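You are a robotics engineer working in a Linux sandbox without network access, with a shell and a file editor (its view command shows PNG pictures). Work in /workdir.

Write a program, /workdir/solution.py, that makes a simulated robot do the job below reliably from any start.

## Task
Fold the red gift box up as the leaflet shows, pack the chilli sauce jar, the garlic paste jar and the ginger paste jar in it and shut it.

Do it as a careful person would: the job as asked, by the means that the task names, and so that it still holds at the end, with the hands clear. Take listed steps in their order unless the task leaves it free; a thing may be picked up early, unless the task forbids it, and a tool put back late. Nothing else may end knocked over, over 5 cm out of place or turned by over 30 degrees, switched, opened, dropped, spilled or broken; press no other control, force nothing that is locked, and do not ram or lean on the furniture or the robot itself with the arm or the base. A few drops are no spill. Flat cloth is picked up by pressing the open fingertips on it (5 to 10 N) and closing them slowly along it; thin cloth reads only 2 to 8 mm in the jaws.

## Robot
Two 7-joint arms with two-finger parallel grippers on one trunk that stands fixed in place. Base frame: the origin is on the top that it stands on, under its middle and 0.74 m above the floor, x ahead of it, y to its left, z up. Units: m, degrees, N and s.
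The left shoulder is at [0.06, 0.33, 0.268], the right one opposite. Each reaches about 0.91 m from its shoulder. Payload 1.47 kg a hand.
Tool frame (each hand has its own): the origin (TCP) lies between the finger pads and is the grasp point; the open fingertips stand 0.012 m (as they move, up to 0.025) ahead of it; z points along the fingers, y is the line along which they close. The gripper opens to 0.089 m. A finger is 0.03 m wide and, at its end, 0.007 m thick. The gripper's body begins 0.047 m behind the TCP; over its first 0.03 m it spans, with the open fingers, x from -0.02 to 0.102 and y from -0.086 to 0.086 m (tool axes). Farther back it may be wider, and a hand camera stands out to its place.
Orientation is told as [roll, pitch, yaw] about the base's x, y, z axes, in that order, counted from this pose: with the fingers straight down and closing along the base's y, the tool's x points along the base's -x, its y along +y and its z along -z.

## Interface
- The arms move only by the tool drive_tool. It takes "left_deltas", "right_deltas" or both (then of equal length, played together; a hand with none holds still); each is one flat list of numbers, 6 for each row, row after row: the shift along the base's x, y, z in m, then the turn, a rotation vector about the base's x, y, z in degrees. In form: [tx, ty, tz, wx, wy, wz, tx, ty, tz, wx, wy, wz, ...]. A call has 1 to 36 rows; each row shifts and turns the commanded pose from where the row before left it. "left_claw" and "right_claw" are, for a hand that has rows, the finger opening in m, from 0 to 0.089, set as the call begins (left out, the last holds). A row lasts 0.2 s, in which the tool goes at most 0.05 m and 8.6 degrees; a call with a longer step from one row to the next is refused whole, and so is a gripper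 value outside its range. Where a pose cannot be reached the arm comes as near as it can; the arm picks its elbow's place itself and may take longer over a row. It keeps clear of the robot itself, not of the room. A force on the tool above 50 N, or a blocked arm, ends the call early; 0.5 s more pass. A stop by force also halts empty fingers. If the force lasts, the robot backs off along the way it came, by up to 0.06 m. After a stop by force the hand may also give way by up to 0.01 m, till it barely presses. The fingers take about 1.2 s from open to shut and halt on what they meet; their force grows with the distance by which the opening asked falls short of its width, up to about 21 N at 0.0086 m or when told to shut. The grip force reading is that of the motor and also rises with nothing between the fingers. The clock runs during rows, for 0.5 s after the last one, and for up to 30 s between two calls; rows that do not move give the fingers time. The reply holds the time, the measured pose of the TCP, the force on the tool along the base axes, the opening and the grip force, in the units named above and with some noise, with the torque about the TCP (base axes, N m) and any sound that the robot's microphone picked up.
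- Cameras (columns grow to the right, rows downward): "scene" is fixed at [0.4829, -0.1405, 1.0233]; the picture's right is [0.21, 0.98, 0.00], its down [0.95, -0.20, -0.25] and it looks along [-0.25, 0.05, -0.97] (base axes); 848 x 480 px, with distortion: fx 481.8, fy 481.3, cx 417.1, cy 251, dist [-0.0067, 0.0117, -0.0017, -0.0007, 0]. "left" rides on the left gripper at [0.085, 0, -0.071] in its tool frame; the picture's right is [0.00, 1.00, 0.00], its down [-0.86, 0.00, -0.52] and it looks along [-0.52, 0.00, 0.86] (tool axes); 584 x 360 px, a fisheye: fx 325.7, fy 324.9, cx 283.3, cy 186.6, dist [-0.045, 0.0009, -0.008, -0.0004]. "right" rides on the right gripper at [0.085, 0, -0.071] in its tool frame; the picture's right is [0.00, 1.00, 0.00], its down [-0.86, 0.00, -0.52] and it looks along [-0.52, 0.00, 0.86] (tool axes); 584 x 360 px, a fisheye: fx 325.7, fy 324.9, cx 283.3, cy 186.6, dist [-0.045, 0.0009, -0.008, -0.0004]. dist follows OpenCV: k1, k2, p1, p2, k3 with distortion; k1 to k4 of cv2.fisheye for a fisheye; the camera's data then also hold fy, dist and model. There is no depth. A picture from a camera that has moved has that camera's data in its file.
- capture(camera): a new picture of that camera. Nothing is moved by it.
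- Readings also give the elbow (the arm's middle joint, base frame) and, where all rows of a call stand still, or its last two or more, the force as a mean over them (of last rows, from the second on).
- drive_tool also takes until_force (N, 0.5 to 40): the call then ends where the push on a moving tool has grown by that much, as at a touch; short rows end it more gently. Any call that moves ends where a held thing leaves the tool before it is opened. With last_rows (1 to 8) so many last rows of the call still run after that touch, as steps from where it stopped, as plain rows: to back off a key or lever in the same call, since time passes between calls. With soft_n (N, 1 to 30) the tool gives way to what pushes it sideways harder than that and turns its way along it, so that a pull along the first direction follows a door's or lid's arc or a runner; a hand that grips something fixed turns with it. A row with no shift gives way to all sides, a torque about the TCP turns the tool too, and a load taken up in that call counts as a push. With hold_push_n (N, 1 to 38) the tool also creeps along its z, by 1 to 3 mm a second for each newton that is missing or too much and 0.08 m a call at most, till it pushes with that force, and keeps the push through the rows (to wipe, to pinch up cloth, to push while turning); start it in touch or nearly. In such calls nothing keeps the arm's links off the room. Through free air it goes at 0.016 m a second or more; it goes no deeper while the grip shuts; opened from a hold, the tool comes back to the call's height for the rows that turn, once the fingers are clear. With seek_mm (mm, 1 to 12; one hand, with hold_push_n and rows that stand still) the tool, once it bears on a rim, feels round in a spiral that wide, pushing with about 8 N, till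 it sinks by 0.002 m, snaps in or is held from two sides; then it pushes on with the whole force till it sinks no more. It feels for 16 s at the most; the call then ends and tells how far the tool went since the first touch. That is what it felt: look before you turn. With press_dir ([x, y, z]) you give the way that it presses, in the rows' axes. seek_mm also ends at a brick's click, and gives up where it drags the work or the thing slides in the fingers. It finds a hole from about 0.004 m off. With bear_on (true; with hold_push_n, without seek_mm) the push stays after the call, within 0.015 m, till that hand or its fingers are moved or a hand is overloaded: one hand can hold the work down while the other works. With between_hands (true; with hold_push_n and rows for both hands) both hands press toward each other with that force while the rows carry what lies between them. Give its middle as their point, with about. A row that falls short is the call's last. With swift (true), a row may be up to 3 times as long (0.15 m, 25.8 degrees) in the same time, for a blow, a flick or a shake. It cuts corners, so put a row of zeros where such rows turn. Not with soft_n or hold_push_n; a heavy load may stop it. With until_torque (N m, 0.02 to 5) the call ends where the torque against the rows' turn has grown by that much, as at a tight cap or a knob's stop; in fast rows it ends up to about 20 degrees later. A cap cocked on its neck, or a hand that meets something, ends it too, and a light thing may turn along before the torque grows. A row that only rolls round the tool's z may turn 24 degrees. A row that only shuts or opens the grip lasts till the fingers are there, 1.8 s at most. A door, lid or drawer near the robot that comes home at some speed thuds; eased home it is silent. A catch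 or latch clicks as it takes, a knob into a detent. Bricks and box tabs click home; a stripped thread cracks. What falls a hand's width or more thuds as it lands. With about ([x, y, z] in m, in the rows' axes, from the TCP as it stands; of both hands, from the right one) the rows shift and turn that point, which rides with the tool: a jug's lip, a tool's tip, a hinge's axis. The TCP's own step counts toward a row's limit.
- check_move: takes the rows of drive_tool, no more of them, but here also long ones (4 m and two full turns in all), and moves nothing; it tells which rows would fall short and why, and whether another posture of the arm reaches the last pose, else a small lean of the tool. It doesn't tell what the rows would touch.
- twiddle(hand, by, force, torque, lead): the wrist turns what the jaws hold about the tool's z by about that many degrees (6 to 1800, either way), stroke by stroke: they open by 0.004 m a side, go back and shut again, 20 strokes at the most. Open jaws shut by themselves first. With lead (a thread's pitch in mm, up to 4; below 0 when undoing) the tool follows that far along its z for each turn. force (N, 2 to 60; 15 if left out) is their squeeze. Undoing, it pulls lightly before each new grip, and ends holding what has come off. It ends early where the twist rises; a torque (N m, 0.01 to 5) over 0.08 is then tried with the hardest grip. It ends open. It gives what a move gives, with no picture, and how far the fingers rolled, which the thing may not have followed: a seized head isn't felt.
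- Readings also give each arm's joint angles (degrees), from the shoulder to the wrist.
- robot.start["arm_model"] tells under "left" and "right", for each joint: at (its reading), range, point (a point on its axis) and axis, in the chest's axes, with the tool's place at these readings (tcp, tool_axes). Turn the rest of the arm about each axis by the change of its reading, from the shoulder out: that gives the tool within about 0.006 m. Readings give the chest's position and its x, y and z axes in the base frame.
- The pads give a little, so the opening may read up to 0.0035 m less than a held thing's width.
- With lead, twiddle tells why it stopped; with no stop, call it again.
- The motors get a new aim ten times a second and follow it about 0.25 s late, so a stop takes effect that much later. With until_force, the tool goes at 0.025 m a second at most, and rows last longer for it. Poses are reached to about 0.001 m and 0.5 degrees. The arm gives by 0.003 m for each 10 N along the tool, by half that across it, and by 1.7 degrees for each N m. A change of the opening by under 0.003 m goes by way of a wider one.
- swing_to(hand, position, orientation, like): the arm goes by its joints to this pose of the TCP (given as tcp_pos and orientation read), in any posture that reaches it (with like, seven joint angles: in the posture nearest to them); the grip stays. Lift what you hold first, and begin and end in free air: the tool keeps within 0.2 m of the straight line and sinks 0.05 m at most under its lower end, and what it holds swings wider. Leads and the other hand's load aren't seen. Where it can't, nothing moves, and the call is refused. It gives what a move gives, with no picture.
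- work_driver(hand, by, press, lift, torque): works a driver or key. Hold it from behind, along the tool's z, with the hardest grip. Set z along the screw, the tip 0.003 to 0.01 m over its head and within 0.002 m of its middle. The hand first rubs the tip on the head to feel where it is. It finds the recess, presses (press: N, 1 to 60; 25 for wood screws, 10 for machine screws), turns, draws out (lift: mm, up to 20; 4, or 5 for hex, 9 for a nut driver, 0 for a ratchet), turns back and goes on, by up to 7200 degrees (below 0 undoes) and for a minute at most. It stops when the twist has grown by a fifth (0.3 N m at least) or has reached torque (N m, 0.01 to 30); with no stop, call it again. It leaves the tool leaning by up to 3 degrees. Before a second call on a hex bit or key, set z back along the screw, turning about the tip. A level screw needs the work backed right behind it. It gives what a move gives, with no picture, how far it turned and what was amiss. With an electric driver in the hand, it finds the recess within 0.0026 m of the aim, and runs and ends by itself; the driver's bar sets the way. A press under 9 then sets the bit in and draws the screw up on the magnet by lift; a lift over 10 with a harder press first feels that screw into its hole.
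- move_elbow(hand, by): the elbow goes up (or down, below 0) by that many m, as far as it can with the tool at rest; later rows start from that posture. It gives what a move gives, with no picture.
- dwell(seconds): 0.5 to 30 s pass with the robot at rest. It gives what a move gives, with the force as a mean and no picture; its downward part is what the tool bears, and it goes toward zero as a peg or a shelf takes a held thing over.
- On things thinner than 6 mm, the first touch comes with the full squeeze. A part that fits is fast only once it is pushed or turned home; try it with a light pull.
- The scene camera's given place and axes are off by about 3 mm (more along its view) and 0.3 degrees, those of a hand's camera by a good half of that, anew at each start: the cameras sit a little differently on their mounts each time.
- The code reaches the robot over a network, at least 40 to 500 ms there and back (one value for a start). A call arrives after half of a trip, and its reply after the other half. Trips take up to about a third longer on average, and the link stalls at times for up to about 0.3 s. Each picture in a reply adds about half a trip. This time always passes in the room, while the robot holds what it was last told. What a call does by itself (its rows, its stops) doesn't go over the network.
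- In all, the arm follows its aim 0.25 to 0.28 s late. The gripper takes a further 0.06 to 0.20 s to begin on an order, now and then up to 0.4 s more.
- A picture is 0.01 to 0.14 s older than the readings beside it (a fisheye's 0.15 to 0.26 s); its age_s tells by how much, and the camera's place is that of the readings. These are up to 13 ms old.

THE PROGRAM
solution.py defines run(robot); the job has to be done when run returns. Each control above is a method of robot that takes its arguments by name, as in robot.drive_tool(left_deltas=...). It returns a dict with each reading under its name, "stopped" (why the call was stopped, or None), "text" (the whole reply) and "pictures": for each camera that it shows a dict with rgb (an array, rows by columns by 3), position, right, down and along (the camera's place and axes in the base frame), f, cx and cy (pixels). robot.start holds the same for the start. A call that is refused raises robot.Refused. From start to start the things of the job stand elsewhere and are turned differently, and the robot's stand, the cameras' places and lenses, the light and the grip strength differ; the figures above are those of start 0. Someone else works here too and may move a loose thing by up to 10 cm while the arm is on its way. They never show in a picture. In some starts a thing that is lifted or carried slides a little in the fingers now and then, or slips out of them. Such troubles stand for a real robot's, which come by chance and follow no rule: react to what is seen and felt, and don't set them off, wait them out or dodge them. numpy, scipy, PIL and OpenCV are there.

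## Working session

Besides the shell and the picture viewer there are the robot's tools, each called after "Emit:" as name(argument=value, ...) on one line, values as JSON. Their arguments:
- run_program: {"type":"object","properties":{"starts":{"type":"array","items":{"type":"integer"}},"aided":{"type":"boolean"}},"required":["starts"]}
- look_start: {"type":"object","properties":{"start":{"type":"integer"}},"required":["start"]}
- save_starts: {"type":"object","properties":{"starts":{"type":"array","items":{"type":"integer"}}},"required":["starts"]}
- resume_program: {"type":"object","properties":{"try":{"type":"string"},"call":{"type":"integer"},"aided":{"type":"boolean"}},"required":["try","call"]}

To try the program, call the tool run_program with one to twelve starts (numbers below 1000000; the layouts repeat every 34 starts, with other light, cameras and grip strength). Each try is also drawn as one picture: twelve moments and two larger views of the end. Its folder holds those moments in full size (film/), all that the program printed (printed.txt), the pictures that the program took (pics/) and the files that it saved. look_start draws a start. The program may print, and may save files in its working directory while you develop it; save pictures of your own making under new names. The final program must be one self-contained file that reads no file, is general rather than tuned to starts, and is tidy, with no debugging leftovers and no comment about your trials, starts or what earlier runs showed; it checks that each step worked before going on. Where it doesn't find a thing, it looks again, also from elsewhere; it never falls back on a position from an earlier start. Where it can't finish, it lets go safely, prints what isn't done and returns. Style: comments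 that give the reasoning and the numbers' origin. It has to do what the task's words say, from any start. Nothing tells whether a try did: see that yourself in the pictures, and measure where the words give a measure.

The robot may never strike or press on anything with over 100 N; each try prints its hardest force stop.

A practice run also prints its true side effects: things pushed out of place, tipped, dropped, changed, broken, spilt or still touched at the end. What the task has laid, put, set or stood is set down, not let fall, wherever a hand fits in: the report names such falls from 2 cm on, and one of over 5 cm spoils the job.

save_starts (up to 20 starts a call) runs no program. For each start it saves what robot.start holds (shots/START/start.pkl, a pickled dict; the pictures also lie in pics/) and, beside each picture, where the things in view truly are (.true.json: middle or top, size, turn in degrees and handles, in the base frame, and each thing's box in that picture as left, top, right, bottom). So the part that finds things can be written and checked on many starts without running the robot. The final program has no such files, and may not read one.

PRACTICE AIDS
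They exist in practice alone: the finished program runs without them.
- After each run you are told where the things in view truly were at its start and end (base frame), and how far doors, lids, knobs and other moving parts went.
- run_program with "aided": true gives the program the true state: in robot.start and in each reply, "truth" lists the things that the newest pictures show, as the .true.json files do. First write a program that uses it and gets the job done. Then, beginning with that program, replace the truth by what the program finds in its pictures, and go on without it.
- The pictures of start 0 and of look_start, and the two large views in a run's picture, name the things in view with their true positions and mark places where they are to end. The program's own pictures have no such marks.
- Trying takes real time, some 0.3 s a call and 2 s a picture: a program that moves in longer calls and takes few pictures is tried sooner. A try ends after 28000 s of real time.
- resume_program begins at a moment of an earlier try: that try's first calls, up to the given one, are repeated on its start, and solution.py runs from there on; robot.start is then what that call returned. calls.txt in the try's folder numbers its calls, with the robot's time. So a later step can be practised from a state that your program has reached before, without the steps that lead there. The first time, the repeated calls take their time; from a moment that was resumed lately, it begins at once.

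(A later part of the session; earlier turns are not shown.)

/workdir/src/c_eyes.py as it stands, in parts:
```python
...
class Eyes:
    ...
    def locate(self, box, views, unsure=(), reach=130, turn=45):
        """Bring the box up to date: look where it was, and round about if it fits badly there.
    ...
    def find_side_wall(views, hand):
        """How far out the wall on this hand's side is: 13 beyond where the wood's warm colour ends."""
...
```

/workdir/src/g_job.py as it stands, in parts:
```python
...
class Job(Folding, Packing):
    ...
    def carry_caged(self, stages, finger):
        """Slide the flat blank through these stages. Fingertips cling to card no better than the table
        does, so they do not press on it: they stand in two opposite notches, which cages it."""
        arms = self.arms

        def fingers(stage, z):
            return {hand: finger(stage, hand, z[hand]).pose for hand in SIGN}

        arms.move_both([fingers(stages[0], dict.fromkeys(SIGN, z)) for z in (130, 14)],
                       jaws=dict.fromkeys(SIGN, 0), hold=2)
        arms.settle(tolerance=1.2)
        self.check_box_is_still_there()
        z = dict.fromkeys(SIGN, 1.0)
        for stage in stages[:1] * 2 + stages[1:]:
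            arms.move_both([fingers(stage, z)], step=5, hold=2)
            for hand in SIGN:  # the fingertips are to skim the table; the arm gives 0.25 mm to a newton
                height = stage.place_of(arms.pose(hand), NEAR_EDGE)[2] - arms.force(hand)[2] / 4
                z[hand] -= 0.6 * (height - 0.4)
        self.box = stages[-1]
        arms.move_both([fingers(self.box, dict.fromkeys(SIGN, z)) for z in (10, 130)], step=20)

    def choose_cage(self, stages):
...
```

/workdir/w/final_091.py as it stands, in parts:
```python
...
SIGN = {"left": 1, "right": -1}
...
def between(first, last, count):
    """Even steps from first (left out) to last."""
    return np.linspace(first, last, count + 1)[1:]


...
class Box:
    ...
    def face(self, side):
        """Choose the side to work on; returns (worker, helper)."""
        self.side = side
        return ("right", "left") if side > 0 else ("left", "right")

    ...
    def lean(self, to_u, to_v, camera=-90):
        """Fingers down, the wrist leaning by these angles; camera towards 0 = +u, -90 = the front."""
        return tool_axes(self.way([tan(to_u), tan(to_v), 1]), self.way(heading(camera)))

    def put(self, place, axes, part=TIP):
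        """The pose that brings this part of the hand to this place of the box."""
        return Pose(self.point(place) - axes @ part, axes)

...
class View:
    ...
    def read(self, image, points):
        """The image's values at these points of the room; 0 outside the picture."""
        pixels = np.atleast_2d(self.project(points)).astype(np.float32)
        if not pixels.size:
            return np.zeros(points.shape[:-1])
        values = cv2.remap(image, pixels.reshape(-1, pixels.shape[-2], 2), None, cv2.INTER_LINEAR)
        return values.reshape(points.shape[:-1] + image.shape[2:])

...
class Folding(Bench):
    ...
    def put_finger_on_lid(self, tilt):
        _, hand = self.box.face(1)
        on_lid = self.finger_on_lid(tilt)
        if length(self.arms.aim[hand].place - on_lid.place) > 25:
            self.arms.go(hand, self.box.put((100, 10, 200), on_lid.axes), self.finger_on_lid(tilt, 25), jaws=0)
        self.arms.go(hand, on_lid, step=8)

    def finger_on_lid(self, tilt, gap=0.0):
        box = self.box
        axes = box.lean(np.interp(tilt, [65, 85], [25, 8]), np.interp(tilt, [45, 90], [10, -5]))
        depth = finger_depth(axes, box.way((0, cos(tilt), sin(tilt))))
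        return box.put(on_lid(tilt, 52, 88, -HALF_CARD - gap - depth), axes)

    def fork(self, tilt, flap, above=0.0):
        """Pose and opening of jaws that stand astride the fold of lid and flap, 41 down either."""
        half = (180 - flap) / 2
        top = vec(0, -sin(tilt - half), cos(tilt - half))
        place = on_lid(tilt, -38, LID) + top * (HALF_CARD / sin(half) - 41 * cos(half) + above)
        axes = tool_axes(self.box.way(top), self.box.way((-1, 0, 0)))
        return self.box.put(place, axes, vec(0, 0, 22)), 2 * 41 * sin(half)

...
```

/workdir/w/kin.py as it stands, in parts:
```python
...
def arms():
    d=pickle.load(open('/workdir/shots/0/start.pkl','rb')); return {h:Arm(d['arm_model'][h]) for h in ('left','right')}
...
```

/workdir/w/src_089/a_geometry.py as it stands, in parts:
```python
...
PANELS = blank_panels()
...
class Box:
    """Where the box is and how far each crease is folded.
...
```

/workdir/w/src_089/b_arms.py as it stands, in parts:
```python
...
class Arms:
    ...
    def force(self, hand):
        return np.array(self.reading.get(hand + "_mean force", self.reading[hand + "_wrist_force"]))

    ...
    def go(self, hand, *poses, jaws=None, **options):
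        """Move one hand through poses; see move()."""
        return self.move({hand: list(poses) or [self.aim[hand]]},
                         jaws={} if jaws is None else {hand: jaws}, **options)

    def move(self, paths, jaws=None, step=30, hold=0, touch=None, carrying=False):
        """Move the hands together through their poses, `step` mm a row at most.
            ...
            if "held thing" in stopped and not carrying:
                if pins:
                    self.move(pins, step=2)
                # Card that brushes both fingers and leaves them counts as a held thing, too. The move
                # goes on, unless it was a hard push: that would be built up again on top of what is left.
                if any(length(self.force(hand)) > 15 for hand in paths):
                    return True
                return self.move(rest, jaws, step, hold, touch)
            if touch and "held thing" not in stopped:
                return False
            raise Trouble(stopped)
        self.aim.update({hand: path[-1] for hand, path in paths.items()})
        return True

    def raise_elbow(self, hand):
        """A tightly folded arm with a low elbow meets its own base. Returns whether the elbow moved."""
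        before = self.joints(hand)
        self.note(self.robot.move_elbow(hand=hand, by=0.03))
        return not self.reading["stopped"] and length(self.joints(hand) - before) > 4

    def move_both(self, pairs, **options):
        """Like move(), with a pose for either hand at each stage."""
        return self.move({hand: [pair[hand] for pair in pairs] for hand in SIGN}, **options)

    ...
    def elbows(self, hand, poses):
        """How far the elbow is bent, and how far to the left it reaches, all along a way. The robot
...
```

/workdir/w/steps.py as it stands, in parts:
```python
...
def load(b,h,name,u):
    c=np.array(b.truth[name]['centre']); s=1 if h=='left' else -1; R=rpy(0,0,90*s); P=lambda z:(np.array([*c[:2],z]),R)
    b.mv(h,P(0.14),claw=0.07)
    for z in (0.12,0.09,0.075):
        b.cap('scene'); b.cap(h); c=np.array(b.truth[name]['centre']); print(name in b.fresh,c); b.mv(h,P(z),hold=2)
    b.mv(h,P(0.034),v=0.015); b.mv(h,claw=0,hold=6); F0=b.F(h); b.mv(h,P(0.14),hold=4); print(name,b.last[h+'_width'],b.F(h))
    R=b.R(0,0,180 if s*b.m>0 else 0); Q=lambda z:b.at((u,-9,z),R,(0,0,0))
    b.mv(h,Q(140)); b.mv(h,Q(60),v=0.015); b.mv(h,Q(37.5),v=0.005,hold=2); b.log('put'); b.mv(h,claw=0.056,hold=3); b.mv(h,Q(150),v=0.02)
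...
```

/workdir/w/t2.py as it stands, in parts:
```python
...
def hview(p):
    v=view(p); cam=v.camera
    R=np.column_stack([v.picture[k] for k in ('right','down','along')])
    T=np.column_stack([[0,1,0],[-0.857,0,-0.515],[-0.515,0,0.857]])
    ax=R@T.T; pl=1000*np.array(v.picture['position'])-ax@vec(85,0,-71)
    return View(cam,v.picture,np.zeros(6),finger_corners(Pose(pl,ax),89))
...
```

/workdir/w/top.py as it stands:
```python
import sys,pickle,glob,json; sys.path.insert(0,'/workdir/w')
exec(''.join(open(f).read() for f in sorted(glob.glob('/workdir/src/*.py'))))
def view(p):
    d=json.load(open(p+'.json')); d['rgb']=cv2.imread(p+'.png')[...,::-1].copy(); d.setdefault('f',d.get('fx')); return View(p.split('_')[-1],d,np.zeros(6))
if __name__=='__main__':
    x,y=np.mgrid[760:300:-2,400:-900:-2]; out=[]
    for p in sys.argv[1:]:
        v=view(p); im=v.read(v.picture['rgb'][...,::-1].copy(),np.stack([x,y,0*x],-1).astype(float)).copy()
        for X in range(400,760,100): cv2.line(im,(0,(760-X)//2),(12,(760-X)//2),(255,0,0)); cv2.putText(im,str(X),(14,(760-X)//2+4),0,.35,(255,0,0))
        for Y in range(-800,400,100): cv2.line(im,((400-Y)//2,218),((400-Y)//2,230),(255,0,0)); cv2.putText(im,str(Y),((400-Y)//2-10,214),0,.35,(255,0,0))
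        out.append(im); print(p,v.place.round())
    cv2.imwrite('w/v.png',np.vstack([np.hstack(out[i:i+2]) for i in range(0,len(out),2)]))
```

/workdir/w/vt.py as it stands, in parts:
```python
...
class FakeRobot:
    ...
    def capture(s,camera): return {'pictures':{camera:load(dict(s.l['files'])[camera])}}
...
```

View /workdir/w/s162.png

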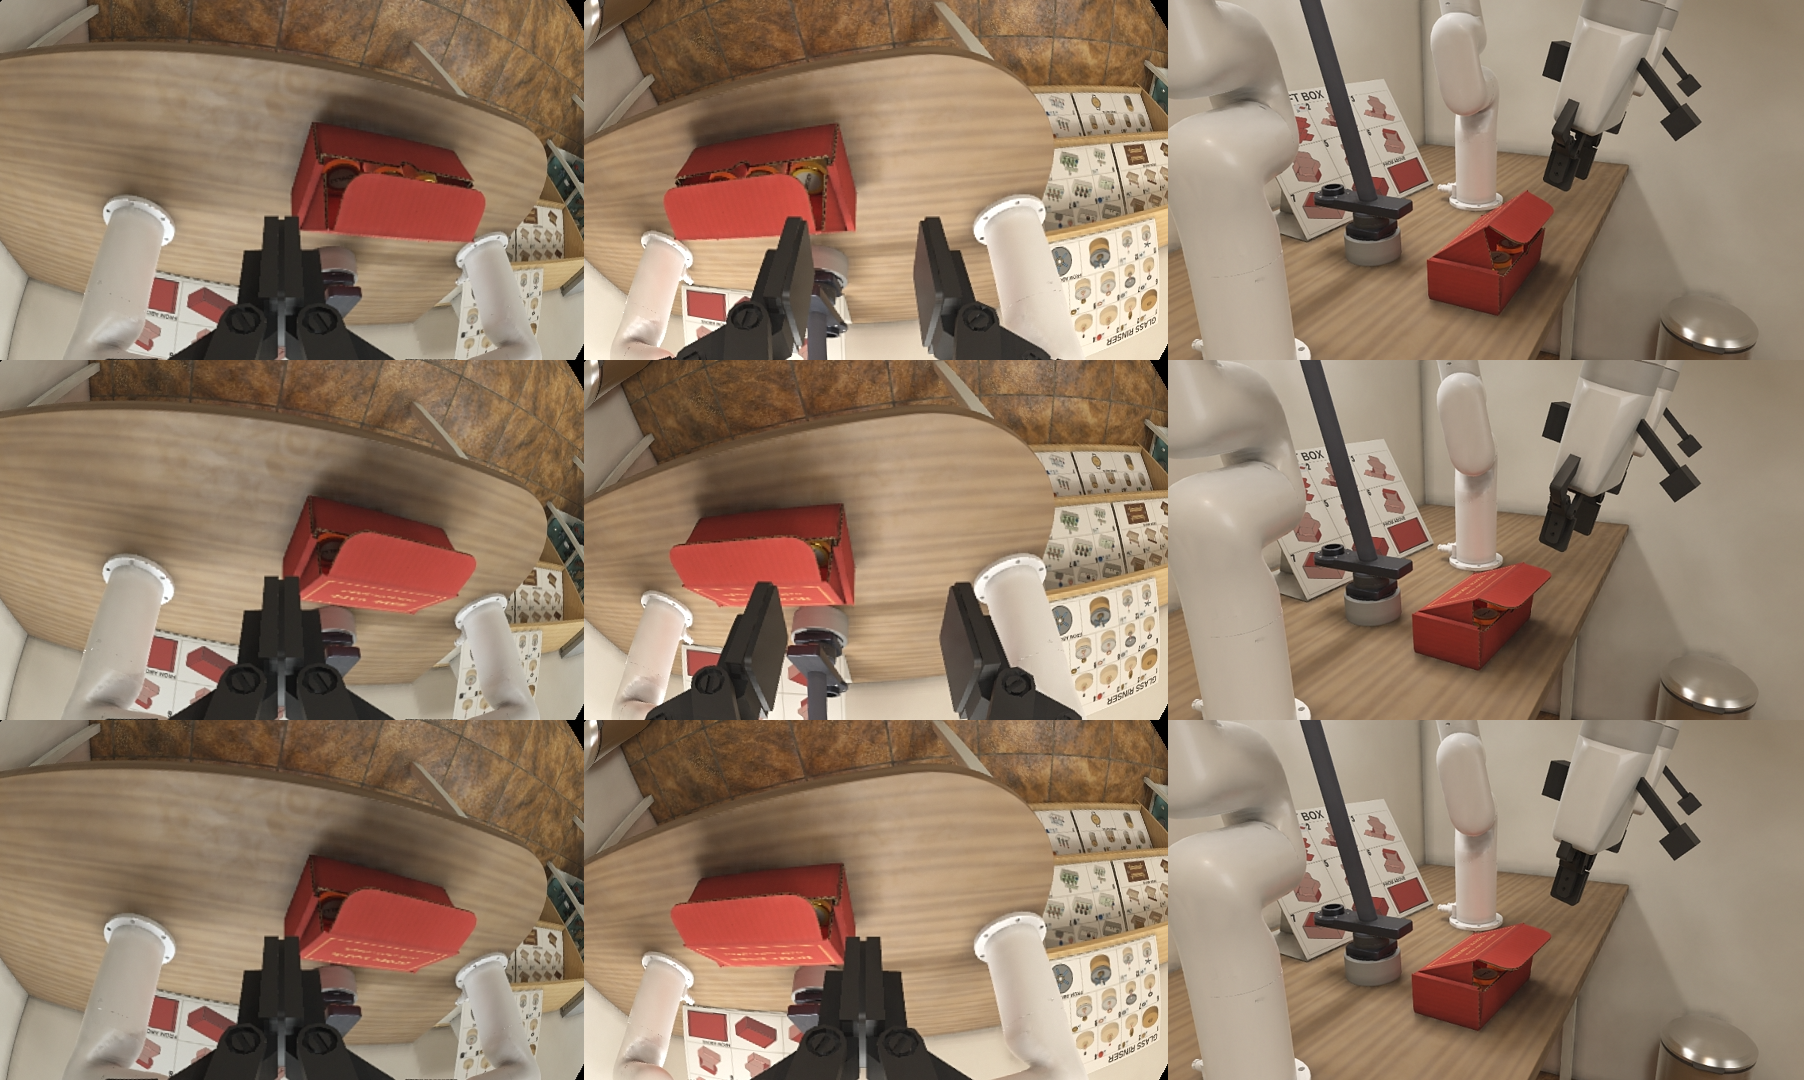

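```bash
cd /workdir && cat w/t3.py | head -30; sed -n '/^class Eyes/,/def find_jars/p' src/c_eyes.py | head -230; ls runs/091_start162/pics | grep json | tail -18 | tr '\n' ' '; ls runs/091_start160/pics | grep json | tr '\n' ' '; cat runs/091_start160/pics/099_left.json; grep -h "wall" runs/0[67]*_start{92,58}/log.txt | head -3
```

```text
import sys; sys.path.insert(0,'/workdir/w')
from t2 import *
ims=[]
def pics():
    out=[]
    for r in sorted(glob.glob('/workdir/runs/*')):
        s=int(r.split('start')[-1]) if 'start' in r else -1
        if s%34!=1 or int(r.split('/')[-1][:3])<85: continue
        for j in sorted(glob.glob(r+'/pics/*.json')):
            if 'true' in j or 'scene' in j: continue
            d=json.load(open(j))
            if abs(d['position'][2]-0.38)<0.008 and abs(d['position'][0]-0.253)<0.008: out.append(j[:-5])
    return out
for p in pics():
    if len(sys.argv)>1 and not any(a in p for a in sys.argv[1:]): continue
    v=hview(p); L=Eyes.find_leaflet(v); view_=v
    grid = np.moveaxis(np.mgrid[360:560:2, -720:320:3, 0:1], 0, -1)[:, :, 0]
    red, green, blue = np.moveaxis(v.read(v.colours, grid), -1, 0)
    usable = v.read(v.usable, grid) > 0.99
    counts = (usable & (red - green < RED))[:-6] & usable[6:]
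    cooler, brighter = (cv2.blur((image[6:] - image[:-6]) * counts, (3, 5)) for image in (blue - red, blue))
    fall = (cooler + brighter) * (cooler > 0.05)
    m=(fall > 0.25) & (fall == cv2.dilate(fall, np.ones((15, 1))))
    im=v.read(v.picture['rgb'][...,::-1].copy(),grid)[3:-3].copy(); im[m]=(0,255,0); ims.append(cv2.resize(im[::-1,::-1],None,fx=1.3,fy=1.3))
    on=''
    if L:
        ys=grid[0,:,1]; xs=L.x-np.tan(np.radians(L.angle))*(ys-L.y); i=np.clip(np.round((xs-366)/2).astype(int),0,len(fall)-1); sel=(ys<L.y)&(ys>L.y-400)&usable[i,np.arange(len(ys))]
        f=fall[i,np.arange(len(ys))][sel]; c=cooler[i,np.arange(len(ys))][sel]; front=np.array([fall[:max(1,k-8),j].max() for j,k in enumerate(i)])[sel]
        on='n %d step p10 %.2f cool p10 %.2f grain p80 %.2f'%(sel.sum(),np.percentile(f,10),np.percentile(c,10),np.percentile(front,80))
    print(p[14:].replace('/pics',''), L and np.round(L,1), on)
class Eyes:
    def __init__(self, robot, arms):
        self.robot, self.arms = robot, arms
        self.mounts = {camera: np.zeros(6) for camera in MOUNT_ERROR}  # shift and turn, in its own axes

    def look(self, cameras=("left", "right", "scene")):
        return [View(camera, self.robot.capture(camera=camera)["pictures"][camera], self.mounts[camera],
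                     finger_corners(self.arms.pose(camera), self.arms.width(camera)) if camera in SIGN else ())
                for camera in cameras]

    # --- the box ---------------------------------------------------------------------------------

    def fit(self, box, views, reaches, ignored=(), mounts=False):
        """Shift, turn and fold the model till its edges lie on those in the pictures (Gauss-Newton).
        Returns the number of edge points in view and the share of them that was found."""
        loose = [name for name in PANELS if name.rstrip("+-") in FOLD_RANGE and abs(box.folds[name]) > 3
                 and not ("ear" in name and box.folds["outer" + name[-1]] > 45)]
        cameras = list(MOUNT_ERROR) if mounts else []
        spread = vec(40, 40, 15, *[6] * len(loose), *[e for camera in cameras for e in MOUNT_ERROR[camera]])
        gone = np.zeros(len(spread))
        unseen = BLANK.carries[[BLANK.names.index(name) for name in ignored]].any(axis=0)
        for reach in reaches:
            card = Card(box.centre, box.yaw, box.folds)
            matrix, pull, found = np.diag(spread ** -2), -gone / spread ** 2, []
            for view in views:
                panels, points, steps = card.edges(view)
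                panels, points, steps = (a[~unseen[panels]] for a in (panels, points, steps))
                if not len(panels):
                    continue
                offsets, sharpness = view.find_edges(points, steps, reach)
                slopes = self.slopes(card, box, view, panels, points, steps, loose, cameras)
                # Neighbouring points err together, so each counts as if it were 2 pixels off.
                weights = sharpness / (1 + (offsets / (0.3 * reach)) ** 2) / 2 ** 2
                matrix += slopes.T @ (slopes * weights[:, None])
                pull += slopes.T @ (offsets * weights)
                found += list((sharpness > 0.5) & (abs(offsets) < 2))
            change = np.linalg.solve(matrix, pull)
            gone += change
            box.centre, box.yaw = box.centre + vec(*change[:2], 0), box.yaw + change[2]
            for name, turn in zip(loose, change[3:]):
                box.folds[name] += turn
            for camera, part in zip(cameras, change[3 + len(loose):].reshape(-1, 6)):
                self.mounts[camera] += part
        return len(found), np.mean(found) if found else 0.0

    @staticmethod
    def slopes(card, box, view, panels, points, steps, loose, cameras):
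        """How many pixels each edge point moves for one mm or degree of each unknown."""
        per_mm = steps / dot(steps, steps)[:, None]

        def turning(axis, about):
            return np.radians(dot(np.cross(axis, points - about), per_mm))

        columns = [per_mm[:, 0], per_mm[:, 1], turning(UP, box.centre)]
        for name in loose:
            k, panel = BLANK.names.index(name), PANELS[name]
            columns.append(turning(card.way([k], [panel.axis]), card.place([k], [panel.hinge]))
                           * BLANK.carries[k, panels])
        for camera in cameras:
            own = -1.0 * (camera == view.camera)
            columns += [own * per_mm @ axis for axis in view.axes.T]
            columns += [own * turning(axis, view.place) for axis in view.axes.T]
        return np.column_stack(columns)

    @staticmethod
    def evidence(card, views):
        """Edges that are found speak for a model; missing ones, and card where nothing is red, against it."""
        total = 0.0
        for view in views:
            _, points, steps = card.edges(view)
            if len(points):
                total += (view.find_edges(points, steps, 2.5)[1] - 0.4).sum()
            faces = card.place(BLANK.face_panel, BLANK.faces)
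            total -= ((view.read(view.redness, faces) < RED) * view.read(view.usable, faces)).sum()
        return total

    def refine(self, box, views, unsure):
        """Refine a place that is known to some 10 mm; unsure folds are tried over their whole range."""
        self.fit(box, views, (14, 14, 9, 6), ignored=unsure)
        for name in unsure:
            least, most = FOLD_RANGE[name.rstrip("+-")]
            # The lid's far end moves fast, so the creases that carry it are tried in finer steps.
            angles = np.arange(least, most + 1, 2 if name in ("back", "lid") else 4)
            # Where the pictures do not tell, as for a flap inside the box, the expected angle wins.
            box.folds[name] = max(angles, key=lambda angle: self.evidence(
                Card(box.centre, box.yaw, {**box.folds, name: angle}), views) - abs(angle - box.folds[name]) / 15)
        return self.fit(box, views, (9, 6, 4, 3, 3))

    @staticmethod
    def search(box, views, reach, turn, spacing=6):
        """The likeliest places for the box within this reach and turn of its last one: those at which
        most of the model falls on red, and little of it beside."""
        faces = Card(np.zeros(3), 0, box.folds).place(BLANK.face_panel, BLANK.faces)
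        levels = np.round(faces[:, 2] / 12).astype(int)
        margin = 330 // spacing  # no part of the blank is farther from its middle
        size = 2 * (reach // spacing)
        plan = np.mgrid[:size + 2 * margin, :size + 2 * margin] - margin - size / 2
        x, y = plan * spacing + box.centre[:2, None, None]
        red = {}
        for level in set(levels):
            points = np.stack([x, y, np.full(x.shape, max(12 * level, 3))], axis=-1)
            red[level] = sum(np.where(view.read(view.redness, points) > RED, 1, -2)
                             * view.read(view.usable, points) for view in views).astype(np.float32)
        found = []
        for yaw in box.yaw + np.arange(-turn, turn, 3):
            cells = np.round(faces @ rotation(UP * yaw)[:2].T / spacing).astype(int) + margin
            score = sum(red[level][i:i + size, j:j + size] for (i, j), level in zip(cells, levels))
            i, j = np.add(np.unravel_index(score.argmax(), score.shape), margin)
            found.append((score.max(), x[i, j], y[i, j], yaw))
        boxes = []
        for _, *centre, yaw in sorted(found, reverse=True):
            if all(abs(wrap(yaw - other.yaw)) > 7 for other in boxes):
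                boxes.append(Box(centre, yaw, box.folds))
        return boxes[:5]

    def locate(self, box, views, unsure=(), reach=130, turn=45):
        """Bring the box up to date: look where it was, and round about if it fits badly there.
        Returns whether it was found; a true fit finds 0.7 to 0.95 of the model's edges."""
        close_views = [view for view in views if view.camera in SIGN]
        fits = []

        def fits_well(trial):
            count, share = self.refine(trial, close_views, unsure)
            if count > 40 and share > 0.55:
                fits.append((self.evidence(Card(trial.centre, trial.yaw, trial.folds), close_views), trial))
            return count > 60 and share > 0.8

        if not fits_well(Box(box.centre, box.yaw, box.folds)):
            any(map(fits_well, self.search(box, views, reach, turn)))
        if fits:
            _, best = max(fits, key=lambda fit: fit[0])
            box.centre, box.yaw, box.folds = best.centre, best.yaw, best.folds
        return bool(fits)

    def find_blank(self, views):
        """The flat blank, or None. Seen from several sides, it shows how each camera really sits
        on its mount; only with that do the edges fit in all pictures at once."""
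        def share_found(box):
            for mount in self.mounts.values():
                mount[:] = 0
            self.fit(box, views, (14, 14, 9))
            self.fit(box, views, (8, 6, 4, 3, 3, 3), mounts=True)
            return self.fit(box, [view for view in views if view.camera in SIGN], (3,))[1]

        best = max(self.search(Box((250, 0), 90), views, ANYWHERE, 180), key=share_found)
        return best if share_found(best) > 0.5 else None

    def has_moved(self, box, views):
        """Whether the pictures fit the box much better at a place over 7 mm from where it is thought to be."""
        there = Box(box.centre, box.yaw, box.folds)
        if not self.locate(there, views):
            return False
        views = [view for view in views if view.camera in SIGN]
        gain = (self.evidence(Card(there.centre, there.yaw, there.folds), views)
                - self.evidence(Card(box.centre, box.yaw, there.folds), views))
        return gain > 15 and length(there.centre - box.centre) + 2 * abs(there.yaw - box.yaw) > 7

    @staticmethod
    def find_side_wall(views, hand):
        """How far out the wall on this hand's side is: 13 beyond where the wood's warm colour ends."""
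        view = max((view for view in views if view.camera == hand), key=lambda view: SIGN[hand] * view.place[1])
        x, y = np.mgrid[120:280:4, 440:760:4]
        colours = view.read(view.colours, np.stack([x, SIGN[hand] * y, 0 * x], axis=-1))
        warmth = np.median(colours[..., 0] - colours[..., 2], axis=0)
        pale = warmth < np.median(warmth[:15]) - 0.13
        # With less than 530 there would be no room for the arm itself.
        return max(530, 13 + min(y[0, pale], default=760))

    @staticmethod
    def find_leaflet(view):
        """A leaflet that stands ahead, or None. Its foot is the longest straight line at which wood
        turns into white paper: both less warm and brighter, unlike the edge of a shadow."""
        def on_a_line(angle):
            depth = foot @ heading(angle)
            near = abs(depth - depth[:, None]) < 2
            return foot[near[near.sum(axis=1).argmax()]]

        grid = np.moveaxis(np.mgrid[360:560:2, -720:320:3, 0:1], 0, -1)[:, :, 0]
        red, green, blue = np.moveaxis(view.read(view.colours, grid), -1, 0)
        usable = view.read(view.usable, grid) > 0.99
        counts = (usable & (red - green < RED))[:-6] & usable[6:]
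        cooler, brighter = (cv2.blur((image[6:] - image[:-6]) * counts, (3, 5)) for image in (blue - red, blue))
        # The two add up to 0.35 or more at the foot, and to 0.2 at most in the wood's grain.
        step = (cooler + brighter) * (cooler > 0.05)
        foot = grid[3:-3][(step > 0.25) & (step == cv2.dilate(step, np.ones((15, 1))))]
        if len(foot) < 30:
            return None
        line = max(map(on_a_line, np.arange(-20, 20, 0.5)), key=len)
        line = line[line[:, 1].argsort()]
        line = max(np.split(line, 1 + np.flatnonzero(np.diff(line[:, 1]) > 20)), key=len)
        if len(line) < 30:
            return None
        slope, x = np.polyfit(line[:, 1] - line[-1, 1], line[:, 0], 1)
        return Leaflet(x, line[-1, 1], -np.degrees(np.arctan(slope)))

    # --- the jars --------------------------------------------------------------------------------

    @staticmethod
    def lid_likeness(view, grid, spacing, spared=2):
        """Above 1 where a jar's lid is: a pale label, 15 in radius and with dark lettering, in a ring
        and a gold rim that are darker and warmer all round, but for `spared` of sixteen sectors."""
        def around(image, radius):
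            return np.array([cv2.warpAffine(image, np.c_[np.eye(2), radius / spacing * heading(angle)[:2]],
                                            image.shape[::-1]) for angle in np.arange(0, 360, 22.5)])

        colours = view.read(view.colours, grid)
        blue, warmth = colours[..., 2], colours[..., 0] - colours[..., 2]
        label = cv2.morphologyEx(blue, cv2.MORPH_CLOSE, np.ones((int(9 / spacing) | 1,) * 2))
        darker = around(label, 11) - np.min([around(blue, r) for r in (21, 23, 25)], axis=0)
        warmer = np.max([around(warmth, r) for r in (18, 21)], axis=0) - around(warmth, 11).mean(axis=0)
        lettering = cv2.GaussianBlur(label - blue, (0, 0), 5 / spacing)
        in_view = around(view.read(view.usable, grid), 17).min(axis=0) > 0.99
        return in_view * np.min([np.sort(darker, axis=0)[spared] / 0.35, np.sort(warmer, axis=0)[spared + 1] / 0.09,
                                 lettering / 0.02], axis=0)

    @staticmethod
    def lid_middle(view, rough):
        """The point near this one round which the label's rings are most even, and how uneven they are
        beyond what their own contrast makes of a slanting view."""
        middles = rough + np.mgrid[-7:7.1:0.7, -7:7.1:0.7, 0:1].reshape(3, -1).T
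        rings = np.arange(12, 21)[:, None, None] * [heading(angle) for angle in range(0, 360, 15)]
        blue = view.read(view.colours, middles[:, None] + rings.reshape(-1, 3))[..., 2]
        blue = blue.reshape(-1, *rings.shape[:2])
        unevenness = blue.std(axis=2).mean(axis=1)
        best = unevenness.argmin()
        return middles[best, :2], unevenness[best] - blue[best].mean(axis=1).std() / 2

    def find_jars(self, views, near=None):
492_left.json 493_right.json 494_scene.json 509_left.json 510_right.json 511_scene.json 513_left.json 514_right.json 515_scene.json 551_left.json 552_right.json 553_scene.json 578_left.json 579_right.json 580_scene.json 590_left.json 591_right.json 592_scene.json 000_left.json 000_right.json 000_scene.json 006_left.json 007_right.json 008_scene.json 010_left.json 011_right.json 012_scene.json 015_left.json 019_right.json 037_left.json 051_left.json 052_right.json 053_scene.json 061_left.json 076_left.json 077_right.json 078_scene.json 099_left.json 100_right.json 101_scene.json {"position": [0.1812, -0.0453, 0.0791], "right": [0.5707, -0.8212, -0.0008], "down": [-0.5158, -0.3592, 0.7777], "along": [-0.639, -0.4433, -0.6286], "f": 325.7, "cx": 283.3, "cy": 186.6, "fy": 324.9, "dist": [-0.045, 0.0009, -0.008, -0.0004], "model": "fisheye", "age_s": 0.239}jars [[200, 137], [72, 170], [273, -513]] wall 533
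[315s] 2 raise the front wall: box 271,0,92 err 0.1 0.6 0.22 f=54 ey0.44
[460s] 3 raise the back wall: box 289,43,91 err -0.2 0.6 0.11 f=27 ey0.45
```

```bash
cd /workdir && grep -n "def hview" -A12 w/t2.py; head -8 w/t2.py; cat > w/t4.py <<'E'
import sys; sys.path.insert(0,'/workdir/w')
from t2 import *
d='/workdir/runs/091_start160/pics/'
print('wall',Eyes.find_side_wall([hview(d+n) for n in ('006_left','010_left','015_left')],'left'))
d='/workdir/runs/091_start162/pics/'
E=Eyes(None,None)
f=dict.fromkeys(PANELS,0.0); f.update({'front':84,'back':86,'lid':0,'flap':60})
for e in '+-': f.update({'front ear'+e:89,'back ear'+e:89,'outer'+e:90,'ridge'+e:80,'inner'+e:100})
b=Box((243,0),90,f)
for ns,upd in ((('492_left','493_right'),{}),(('509_left','510_right'),{}),(('513_left','514_right'),{}),(('551_left','552_right'),{'wing-':88,'wing+':88,'lid':46,'flap':75}),(('578_left','579_right'),{'lid':66,'flap':30}),(('590_left','591_right'),{})):
    try: V=[hview(d+n) for n in ns]
    except Exception as x: print(ns,x); continue
    b.folds.update(upd)
    print(ns,E.locate(b,V,('lid','flap')),b.centre.round(1),round(b.yaw,1),{k:round(b.folds[k]) for k in ('back','lid','flap','front','wing-','wing+')},json.load(open(d+ns[0]+'.json'))['position'])
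E
python3 w/t4.py; sed -n 470,505p runs/091_start162/calls.txt | tr '\n' ';'; grep -h "lid" runs/077*/log.txt runs/069*/log.txt | head -30
```

```text
13:def hview(p):
14-    v=view(p); cam=v.camera
15-    R=np.column_stack([v.picture[k] for k in ('right','down','along')])
16-    T=np.column_stack([[0,1,0],[-0.857,0,-0.515],[-0.515,0,0.857]])
17-    ax=R@T.T; pl=1000*np.array(v.picture['position'])-ax@vec(85,0,-71)
18-    return View(cam,v.picture,np.zeros(6),finger_corners(Pose(pl,ax),89))
19-if __name__=='__main__':
20-    for p in across_pics():
21-        v=hview(p); grid=np.moveaxis(np.mgrid[370:560:2,-440:320:3,0:1],0,-1)[:,:,0]
22-        c=v.read(v.colours,grid); w=c[...,0]-c[...,2]; u=v.read(v.usable,grid)>.99
23-        L=Eyes.find_leaflet(v)
24-        print(p[14:], 'wood %.2f'%np.median(w[:5]), 'usable wood %.2f'%np.median(w[:5][u[:5]]), 'p1 %.2f'%np.percentile(w[u],1), L and np.round(L,1))
import sys; sys.path.insert(0,'/workdir/w')
from top import *
def across_pics():
    out=[]
    for r in sorted(glob.glob('/workdir/runs/*')):
        s=int(r.split('start')[-1]) if 'start' in r else -1
        if s%34!=1 or int(r.split('/')[-1][:3])<85: continue
        for j in sorted(glob.glob(r+'/pics/*.json')):
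wall 533
('492_left', '493_right') True [261.    0.8   0. ] 91.1 {'back': 83, 'lid': -2, 'flap': 8, 'front': 96, 'wing-': 0, 'wing+': 0} [0.374, 0.0961, 0.1201]
('509_left', '510_right') True [258.5   1.3   0. ] 90.1 {'back': 82, 'lid': 7, 'flap': 18, 'front': 85, 'wing-': 0, 'wing+': 0} [0.4841, 0.1657, 0.2996]
('513_left', '514_right') True [256.9   0.3   0. ] 90.9 {'back': 84, 'lid': 5, 'flap': 50, 'front': 85, 'wing-': 0, 'wing+': 0} [0.2833, 0.2303, 0.2181]
('551_left', '552_right') True [229.8   1.4   0. ] 89.0 {'back': 92, 'lid': 51, 'flap': 62, 'front': 84, 'wing-': 89, 'wing+': 89} [0.4839, 0.1659, 0.3006]
('578_left', '579_right') True [205.1   6.    0. ] 85.3 {'back': 90, 'lid': 68, 'flap': 31, 'front': 83, 'wing-': 91, 'wing+': 91} [0.4851, 0.1663, 0.2997]
('590_left', '591_right') True [204.9   5.2   0. ] 85.4 {'back': 91, 'lid': 68, 'flap': 30, 'front': 84, 'wing-': 90, 'wing+': 90} [0.484, 0.1669, 0.3026]
470 863.8 s capture;471 867.8 s drive_tool;472 868.0 s capture;473 868.4 s capture;474 868.9 s capture;475 870.7 s drive_tool;476 873.6 s drive_tool;477 876.2 s drive_tool;478 879.1 s drive_tool;479 881.5 s drive_tool;480 884.6 s drive_tool;481 887.1 s drive_tool;482 888.7 s drive_tool;483 891.0 s drive_tool;484 892.8 s drive_tool;485 893.7 s drive_tool;486 898.2 s drive_tool;487 900.8 s drive_tool;488 902.4 s drive_tool;489 904.4 s drive_tool;490 905.9 s drive_tool;491 907.7 s drive_tool;492 909.3 s drive_tool;493 911.2 s drive_tool;494 913.1 s drive_tool;495 914.5 s drive_tool;496 916.4 s drive_tool;497 918.5 s drive_tool;498 920.0 s drive_tool;499 921.7 s drive_tool;500 923.0 s drive_tool;501 926.1 s drive_tool;502 927.0 s drive_tool;503 928.8 s drive_tool;504 931.5 s drive_tool;505 932.4 s drive_tool;[854s] 12 shut the lid: box 242,5,87 b=91 tf=89 f=84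 fe+=90 fe-=90 i+=100 i-=96 l=91 o+=90 o-=90 r+=80 r-=84 w+=88 w-=89 | est tf=82 l=95 w+=78 w-=78 ey0.47
[850s] 12 shut the lid: box 242,1,90 tf=89 f=85 fe+=90 fe-=90 i+=100 i-=93 l=91 o+=90 o-=90 r+=80 r-=87 w+=88 w-=88 | est tf=83 i-=99 r-=81 w+=78 w-=78 ey0.46
[926s] 12 shut the lid: box 244,2,87 err -0.1 0.8 -0.07 tf=86 f=86 fe+=90 fe-=90 i+=95 i-=92 l=93 o+=90 o-=90 r+=86 r-=88 w+=88 w-=88 | est tf=80 i+=99 i-=99 l=97 r+=81 r-=81 w+=78 w-=78 ey0.47
[910s] 12 shut the lid: box 242,-2,89 err 1.0 -1.2 0.00 b=91 tf=88 f=85 fe+=90 fe-=90 i+=93 i-=96 l=91 o+=90 o-=90 r+=87 r-=84 w+=88 w-=88 | est tf=83 i+=99 r+=81 w+=78 w-=78 ey0.46
[1031s] 12 shut the lid: box 249,2,88 b=91 tf=88 f=86 fe+=90 fe-=90 i+=99 i-=94 l=91 o+=90 o-=90 r+=81 r-=86 w+=88 w-=88 | est tf=83 i-=99 r-=81 w+=78 w-=78 ey0.46
[956s] 12 shut the lid: box 242,2,90 b=91 tf=89 f=85 fe+=90 fe-=90 i+=97 i-=93 l=91 o+=90 o-=90 r+=83 r-=87 w+=88 w-=88 | est tf=82 fe-=94 i-=99 l=96 r-=81 w+=78 w-=77 ey0.47
[915s] 12 shut the lid: box 242,-1,89 b=91 tf=88 f=83 fe+=90 fe-=90 i+=100 i-=98 l=91 o+=90 o-=90 r+=80 r-=81 w+=88 w-=89 | est tf=83 fe-=94 w+=77 w-=78 ey0.47
[1012s] 12 shut the lid: box 246,0,88 tf=88 f=86 fe+=90 fe-=90 i+=94 i-=93 l=91 o+=90 o-=90 r+=86 r-=87 w+=88 w-=88 | est tf=82 fe-=96 i+=99 i-=99 l=96 r+=81 r-=81 w+=77 w-=77 ey0.46
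[1106s] 12 shut the lid: box 243,1,90 b=91 tf=89 f=86 fe+=90 fe-=90 i+=92 i-=93 l=91 o+=90 o-=90 r+=88 r-=87 w+=88 w-=88 | est tf=83 fe-=96 i+=99 i-=99 r+=81 r-=81 w+=77 w-=77 ey0.47
[852s] 12 shut the lid: box 249,-1,89 b=91 tf=88 f=88 i+=100 i-=95 l=91 o+=90 o-=90 r+=81 r-=86 w+=88 w-=88 | est tf=83 i-=99 r-=81 w+=78 w-=78 ey0.47
[912s] 12 shut the lid: box 249,1,89 err 1.1 -0.5 -0.04 b=91 tf=88 f=85 fe+=90 fe-=90 i+=97 i-=96 l=91 o+=90 o-=90 r+=84 r-=85 w+=88 w-=88 | est tf=82 fe+=94 l=96 w+=77 w-=78 ey0.47
[972s] 12 shut the lid: box 242,-1,88 err 0.1 -1.0 -0.15 b=91 tf=89 f=84 fe+=90 fe-=90 i+=96 i-=96 l=91 o+=90 o-=90 r+=85 r-=84 w+=88 w-=88 | est tf=83 w+=78 w-=78 ey0.47
[901s] 12 shut the lid: box 243,-1,89 tf=88 f=84 fe+=90 fe-=90 i+=95 i-=95 l=91 o+=90 o-=90 r+=85 r-=85 w+=88 w-=88 | est tf=83 r+=81 r-=81 w+=78 w-=78 ey0.46
[1037s] 12 shut the lid: box 247,-2,90 err 2.1 -0.3 -0.04 b=91 tf=88 f=83 fe+=90 fe-=90 i+=99 i-=97 l=91 o+=90 o-=90 r+=81 r-=82 w+=88 w-=89 | est tf=83 fe-=95 w+=77 w-=77 ey0.46
[1178s] 12 shut the lid: box 245,2,88 b=91 tf=89 f=84 fe+=90 fe-=90 i+=95 i-=93 l=90 o+=90 o-=90 r+=85 r-=88 w+=88 w-=88 | est tf=82 fe+=95 fe-=96 i-=99 l=95 r-=81 w+=78 w-=78 ey0.46
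[1081s] 12 shut the lid: box 245,1,87 b=91 tf=88 f=84 fe+=90 fe-=90 i+=96 i-=92 l=91 o+=90 o-=90 r+=84 r-=88 w+=88 w-=88 | est tf=82 fe-=95 i-=99 l=95 r-=81 w+=77 w-=78 ey0.49
```

```bash
cd /workdir && cat > solution.py <<'E'
import numpy as np
def show(o,t):
    print(t,o.get('stopped'),o['left_tcp_pos'],o['left_orientation'],o['left_joint angles'],o['left_elbow'],o['left_wrist_force'])
def run(robot):
    o=robot.start; show(o,'start')
    for by in (0.03,0.03):
        try: show(robot.move_elbow(hand='left',by=by),f'elbow {by}')
        except robot.Refused as e: print('refused',e)
    show(robot.drive_tool(left_deltas=[0,0,0.01,0,0,0]*9),'up')
    show(robot.drive_tool(left_deltas=[0.02,0,0.01,0,0,0]*6),'fwd')
E
```

```text
(no output)
```

Emit:
resume_program(try="091_start160", call=100)

```text
start 160: the program ran to its end; ended at 158 s after 4 calls; force stops 0; side effects: none; picture: runs/092_start160/film.png
truly, at the start (base frame, m): red gift box middle [0.239, -0.197, 0.002], turned 125.0 degrees; chilli sauce jar middle [0.2, 0.135, 0.02], turned -78.0 degrees; red gift box inside top [0.236, -0.199, 0.003], turned 125.0 degrees; garlic paste jar middle [0.072, 0.169, 0.02], turned -150.0 degrees; ginger paste jar middle [0.273, -0.514, 0.02], turned -167.0 degrees; red gift box left inner wall middle [0.354, -0.363, 0.002], turned to 0.0 degrees (shut 90.0, open 0.0); red gift box front wall middle [0.312, -0.146, 0.002], turned to 0.0 degrees (shut 90.0, open 0.0); red gift box left wall top middle [0.334, -0.334, 0.002], turned to 0.0 degrees (shut 90.0, open 0.0); red gift box right front ear middle [0.243, -0.048, 0.002], turned to -0.0 degrees (shut 90.0, open 0.0); red gift box left outer wall middle [0.314, -0.304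, 0.002], turned to -0.0 degrees (shut 90.0, open 0.0); red gift box left front ear middle [0.379, -0.245, 0.002], turned to -0.0 degrees (shut 90.0, open 0.0); red gift box left back ear middle [0.235, -0.345, 0.002], turned to 0.0 degrees (shut 90.0, open 0.0); red gift box left lid wing middle [0.157, -0.388, 0.002], turned to 0.0 degrees (shut 90.0, open 0.0); red gift box right outer wall middle [0.164, -0.089, 0.002], turned to -0.0 degrees (shut 90.0, open 0.0); red gift box right wall top middle [0.144, -0.059, 0.002], turned to 0.0 degrees (shut 90.0, open 0.0); red gift box right inner wall middle [0.124, -0.03, 0.002], turned to 0.0 degrees (shut 90.0, open 0.0)
truly, at the end (base frame, m): red gift box middle [0.266, -0.028, 0.002], turned 92.0 degrees; chilli sauce jar middle [0.269, 0.345, 0.02], turned -18.0 degrees; red gift box inside top [0.262, -0.028, 0.003], turned 92.0 degrees; garlic paste jar middle [0.255, 0.415, 0.02], turned -135.0 degrees; ginger paste jar middle [0.273, -0.514, 0.02], turned -167.0 degrees; red gift box right inner wall middle [0.259, 0.174, 0.002], turned to 0.1 degrees (shut 90.0, open 0.0); red gift box right wall top middle [0.26, 0.139, 0.002], turned to -0.1 degrees (shut 90.0, open 0.0); red gift box right front ear middle [0.35, 0.095, 0.002], turned to 0.0 degrees (shut 90.0, open 0.0); red gift box right outer wall middle [0.262, 0.103, 0.002], turned to 0.0 degrees (shut 90.0, open 0.0); red gift box left front ear middle [0.358, -0.145, 0.002], turned to -0.0 degrees (shut 90.0, open 0.0); red gift box left outer wall middle [0.271, -0.159, 0.002], turned to -0.0 degrees (shut 90.0, open 0.0); red gift box left wall top middle [0.272, -0.195, 0.002], turned to 0.0 degrees (shut 90.0, open 0.0); red gift box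 left inner wall middle [0.274, -0.23, 0.002], turned to 0.0 degrees (shut 90.0, open 0.0); red gift box right back ear middle [0.175, 0.089, 0.002], turned to 0.0 degrees (shut 90.0, open 0.0); red gift box front wall middle [0.355, -0.025, 0.002], turned to 0.1 degrees (shut 90.0, open 0.0); red gift box left back ear middle [0.183, -0.151, 0.002], turned to 0.1 degrees (shut 90.0, open 0.0)
truly, parts that move: red gift box left inner wall turns from 90 (shut) to 0 (open) degrees: 0 at the start, 0 to 0 on the way, 0 at the end; red gift box front wall turns from 90 (shut) to 0 (open) degrees: 0 at the start, 0 to 0.1 on the way, 0.1 at the end; red gift box left wall top turns from 90 (shut) to 0 (open) degrees: 0 at the start, 0 to 0 on the way, 0 at the end; red gift box right front ear turns from 90 (shut) to 0 (open) degrees: -0 at the start, -0 to -0 on the way, 0 at the end; red gift box left outer wall turns from 90 (shut) to 0 (open) degrees: -0 at the start, -0 to -0 on the way, -0 at the end; red gift box left front ear turns from 90 (shut) to 0 (open) degrees: -0 at the start, -0.1 to -0 on the way, -0 at the end; red gift box left back ear turns from 90 (shut) to 0 (open) degrees: 0 at the start, 0 to 0.1 on the way, 0.1 at the end; red gift box left lid wing turns from 90 (shut) to 0 (open) degrees: 0 at the start, 0 to 0 on the way, 0 at the end
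start None [0.1989, 0.1603, 0.0303] [-1.2, -19.3, 179.3] [-81.3, 21.3, 115.1, 166.1, -13.2, 40.7, 48.6] [0.1194, 0.4081, 0.5497] [0.2, 0.9, -0.2]
elbow 0.03 None [0.1988, 0.1601, 0.0302] [-1.1, -19.4, 179.4] [-110.4, 12.1, 150.0, 166.3, 8.6, 40.2, 32.8] [0.0798, 0.3548, 0.5649] [-0.5, 0.4, -0.2]
elbow 0.03 None [0.1988, 0.16, 0.0304] [-1.1, -19.4, 179.3] [-110.3, 12.1, 149.9, 166.3, 8.5, 40.2, 32.9] [0.0798, 0.3548, 0.5649] [-0.7, 0.0, 0.2]
up stopped in row 6 (left hand): the arm was blocked (forearm on something outside); the commanded pose is now the measured one [0.1979, 0.1629, 0.0746] [-1.5, -19.3, 179.2] [-118.7, 22.8, 157.4, 165.1, 3.4, 51.9, 38.0] [0.0446, 0.4014, 0.5575] [-0.2, -0.3, -0.5]
fwd None [0.3166, 0.1631, 0.1347] [-1.5, -19.3, 179.2] [-114.2, 12.0, 142.8, 142.1, 1.0, 65.1, 28.8] [0.0813, 0.3628, 0.5629] [-0.7, -0.4, 0.0]
```

```bash
cd /workdir && cp -r src w/src_091 && python3 - <<'E'
import re
def sub(f,a,b):
    s=open(f).read(); assert s.count(a)==1,(f,a,s.count(a)); open(f,'w').write(s.replace(a,b))
sub('src/b_arms.py','''            if touch and "held thing" not in stopped:
                return False
''','''            if "left hand" in stopped and "forearm on something outside" in stopped and self.raise_elbow("left"):
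                return self.move(rest, jaws, step, hold, touch, carrying)
            if touch and "held thing" not in stopped:
                return False
''')
sub('src/b_arms.py','''        """A tightly folded arm with a low elbow meets its own base. Returns whether the elbow moved."""''',
'''        """A tightly folded arm with a low elbow meets its own base, or the wall. Returns whether it moved."""''')
sub('src/g_job.py','''        arms.move_both([fingers(stages[0], dict.fromkeys(SIGN, z)) for z in (130, 14)],''','''        def go_on(stage, z, **options):
            """As the left arm folds up, its elbow drifts out faster than can be foreseen."""
            if max(left for _, left in arms.elbows("left", [fingers(stage, z)["left"]])) > self.left_wall - 30:
                arms.raise_elbow("left")
            arms.move_both([fingers(stage, z)], **options)

        arms.move_both([fingers(stages[0], dict.fromkeys(SIGN, z)) for z in (130, 14)],''')
sub('src/g_job.py','''            arms.move_both([fingers(stage, z)], step=5, hold=2)
''','''            go_on(stage, z, step=5, hold=2)
''')
sub('src/g_job.py','''        arms.move_both([fingers(self.box, dict.fromkeys(SIGN, z)) for z in (10, 130)], step=20)
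''','''        for z in range(10, 131, 30):
            go_on(self.box, dict.fromkeys(SIGN, z), step=20)
''')
E
cat > w/x_lid.py <<'E'

def tr(robot,job,tag):
    t={x['name'].replace('red gift box ',''):x for x in robot.capture(camera='scene').get('truth') or []}
    print(tag,{k:t[k].get('now') for k in ('back wall','lid','tuck flap') if k in t},[t[k]['centre'][:2] for k in ('front wall',) if k in t],job.arms.force('right').round(1),job.arms.force('left').round(1),round(job.arms.width('right'),1))
def setup(robot):
    job=Job(robot)
    f=dict.fromkeys(PANELS,0.0); f.update({'front':84,'back':92,'lid':51,'flap':62,'wing-':88,'wing+':88})
    for e in '+-': f.update({'front ear'+e:89,'back ear'+e:89,'outer'+e:90,'ridge'+e:80,'inner'+e:100})
    job.box=Box((228,-1),89,f); job.latched={1,-1}; job.box.face(1)
    return job
E
cat > w/x_lid1.py <<'E'
def run(robot):
    self=job=setup(robot); box,arms=job.box,job.arms; tr(robot,job,'start'); tilt=55
    worker, helper = box.face(1)
    self.put_finger_on_lid(tilt); tr(robot,job,'finger')
    arms.go(worker, box.put((-130, -80, 200), box.lean(0, -25, camera=-120)), self.fork(tilt, 60, 55)[0], jaws=76)
    for least, flap in ((0, 60), (46, 78), (47, 92), (49, 103), (51, 113), (52, 121)):
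        pose, width = self.fork(max(tilt, least), flap)
        arms.go(worker, pose, jaws=width, step=8, hold=2); tr(robot,job,f'fork {flap} w{width:.0f}')
    for tilt in between(max(tilt, 52), 65, 4):
        arms.move_both([{worker: self.fork(tilt, flap)[0], helper: self.finger_on_lid(tilt)}], step=5, hold=2); tr(robot,job,f'tilt {tilt}')
E
./build.py final; cat w/x_lid.py w/x_lid1.py >> solution.py
```

```text
(no output)
```

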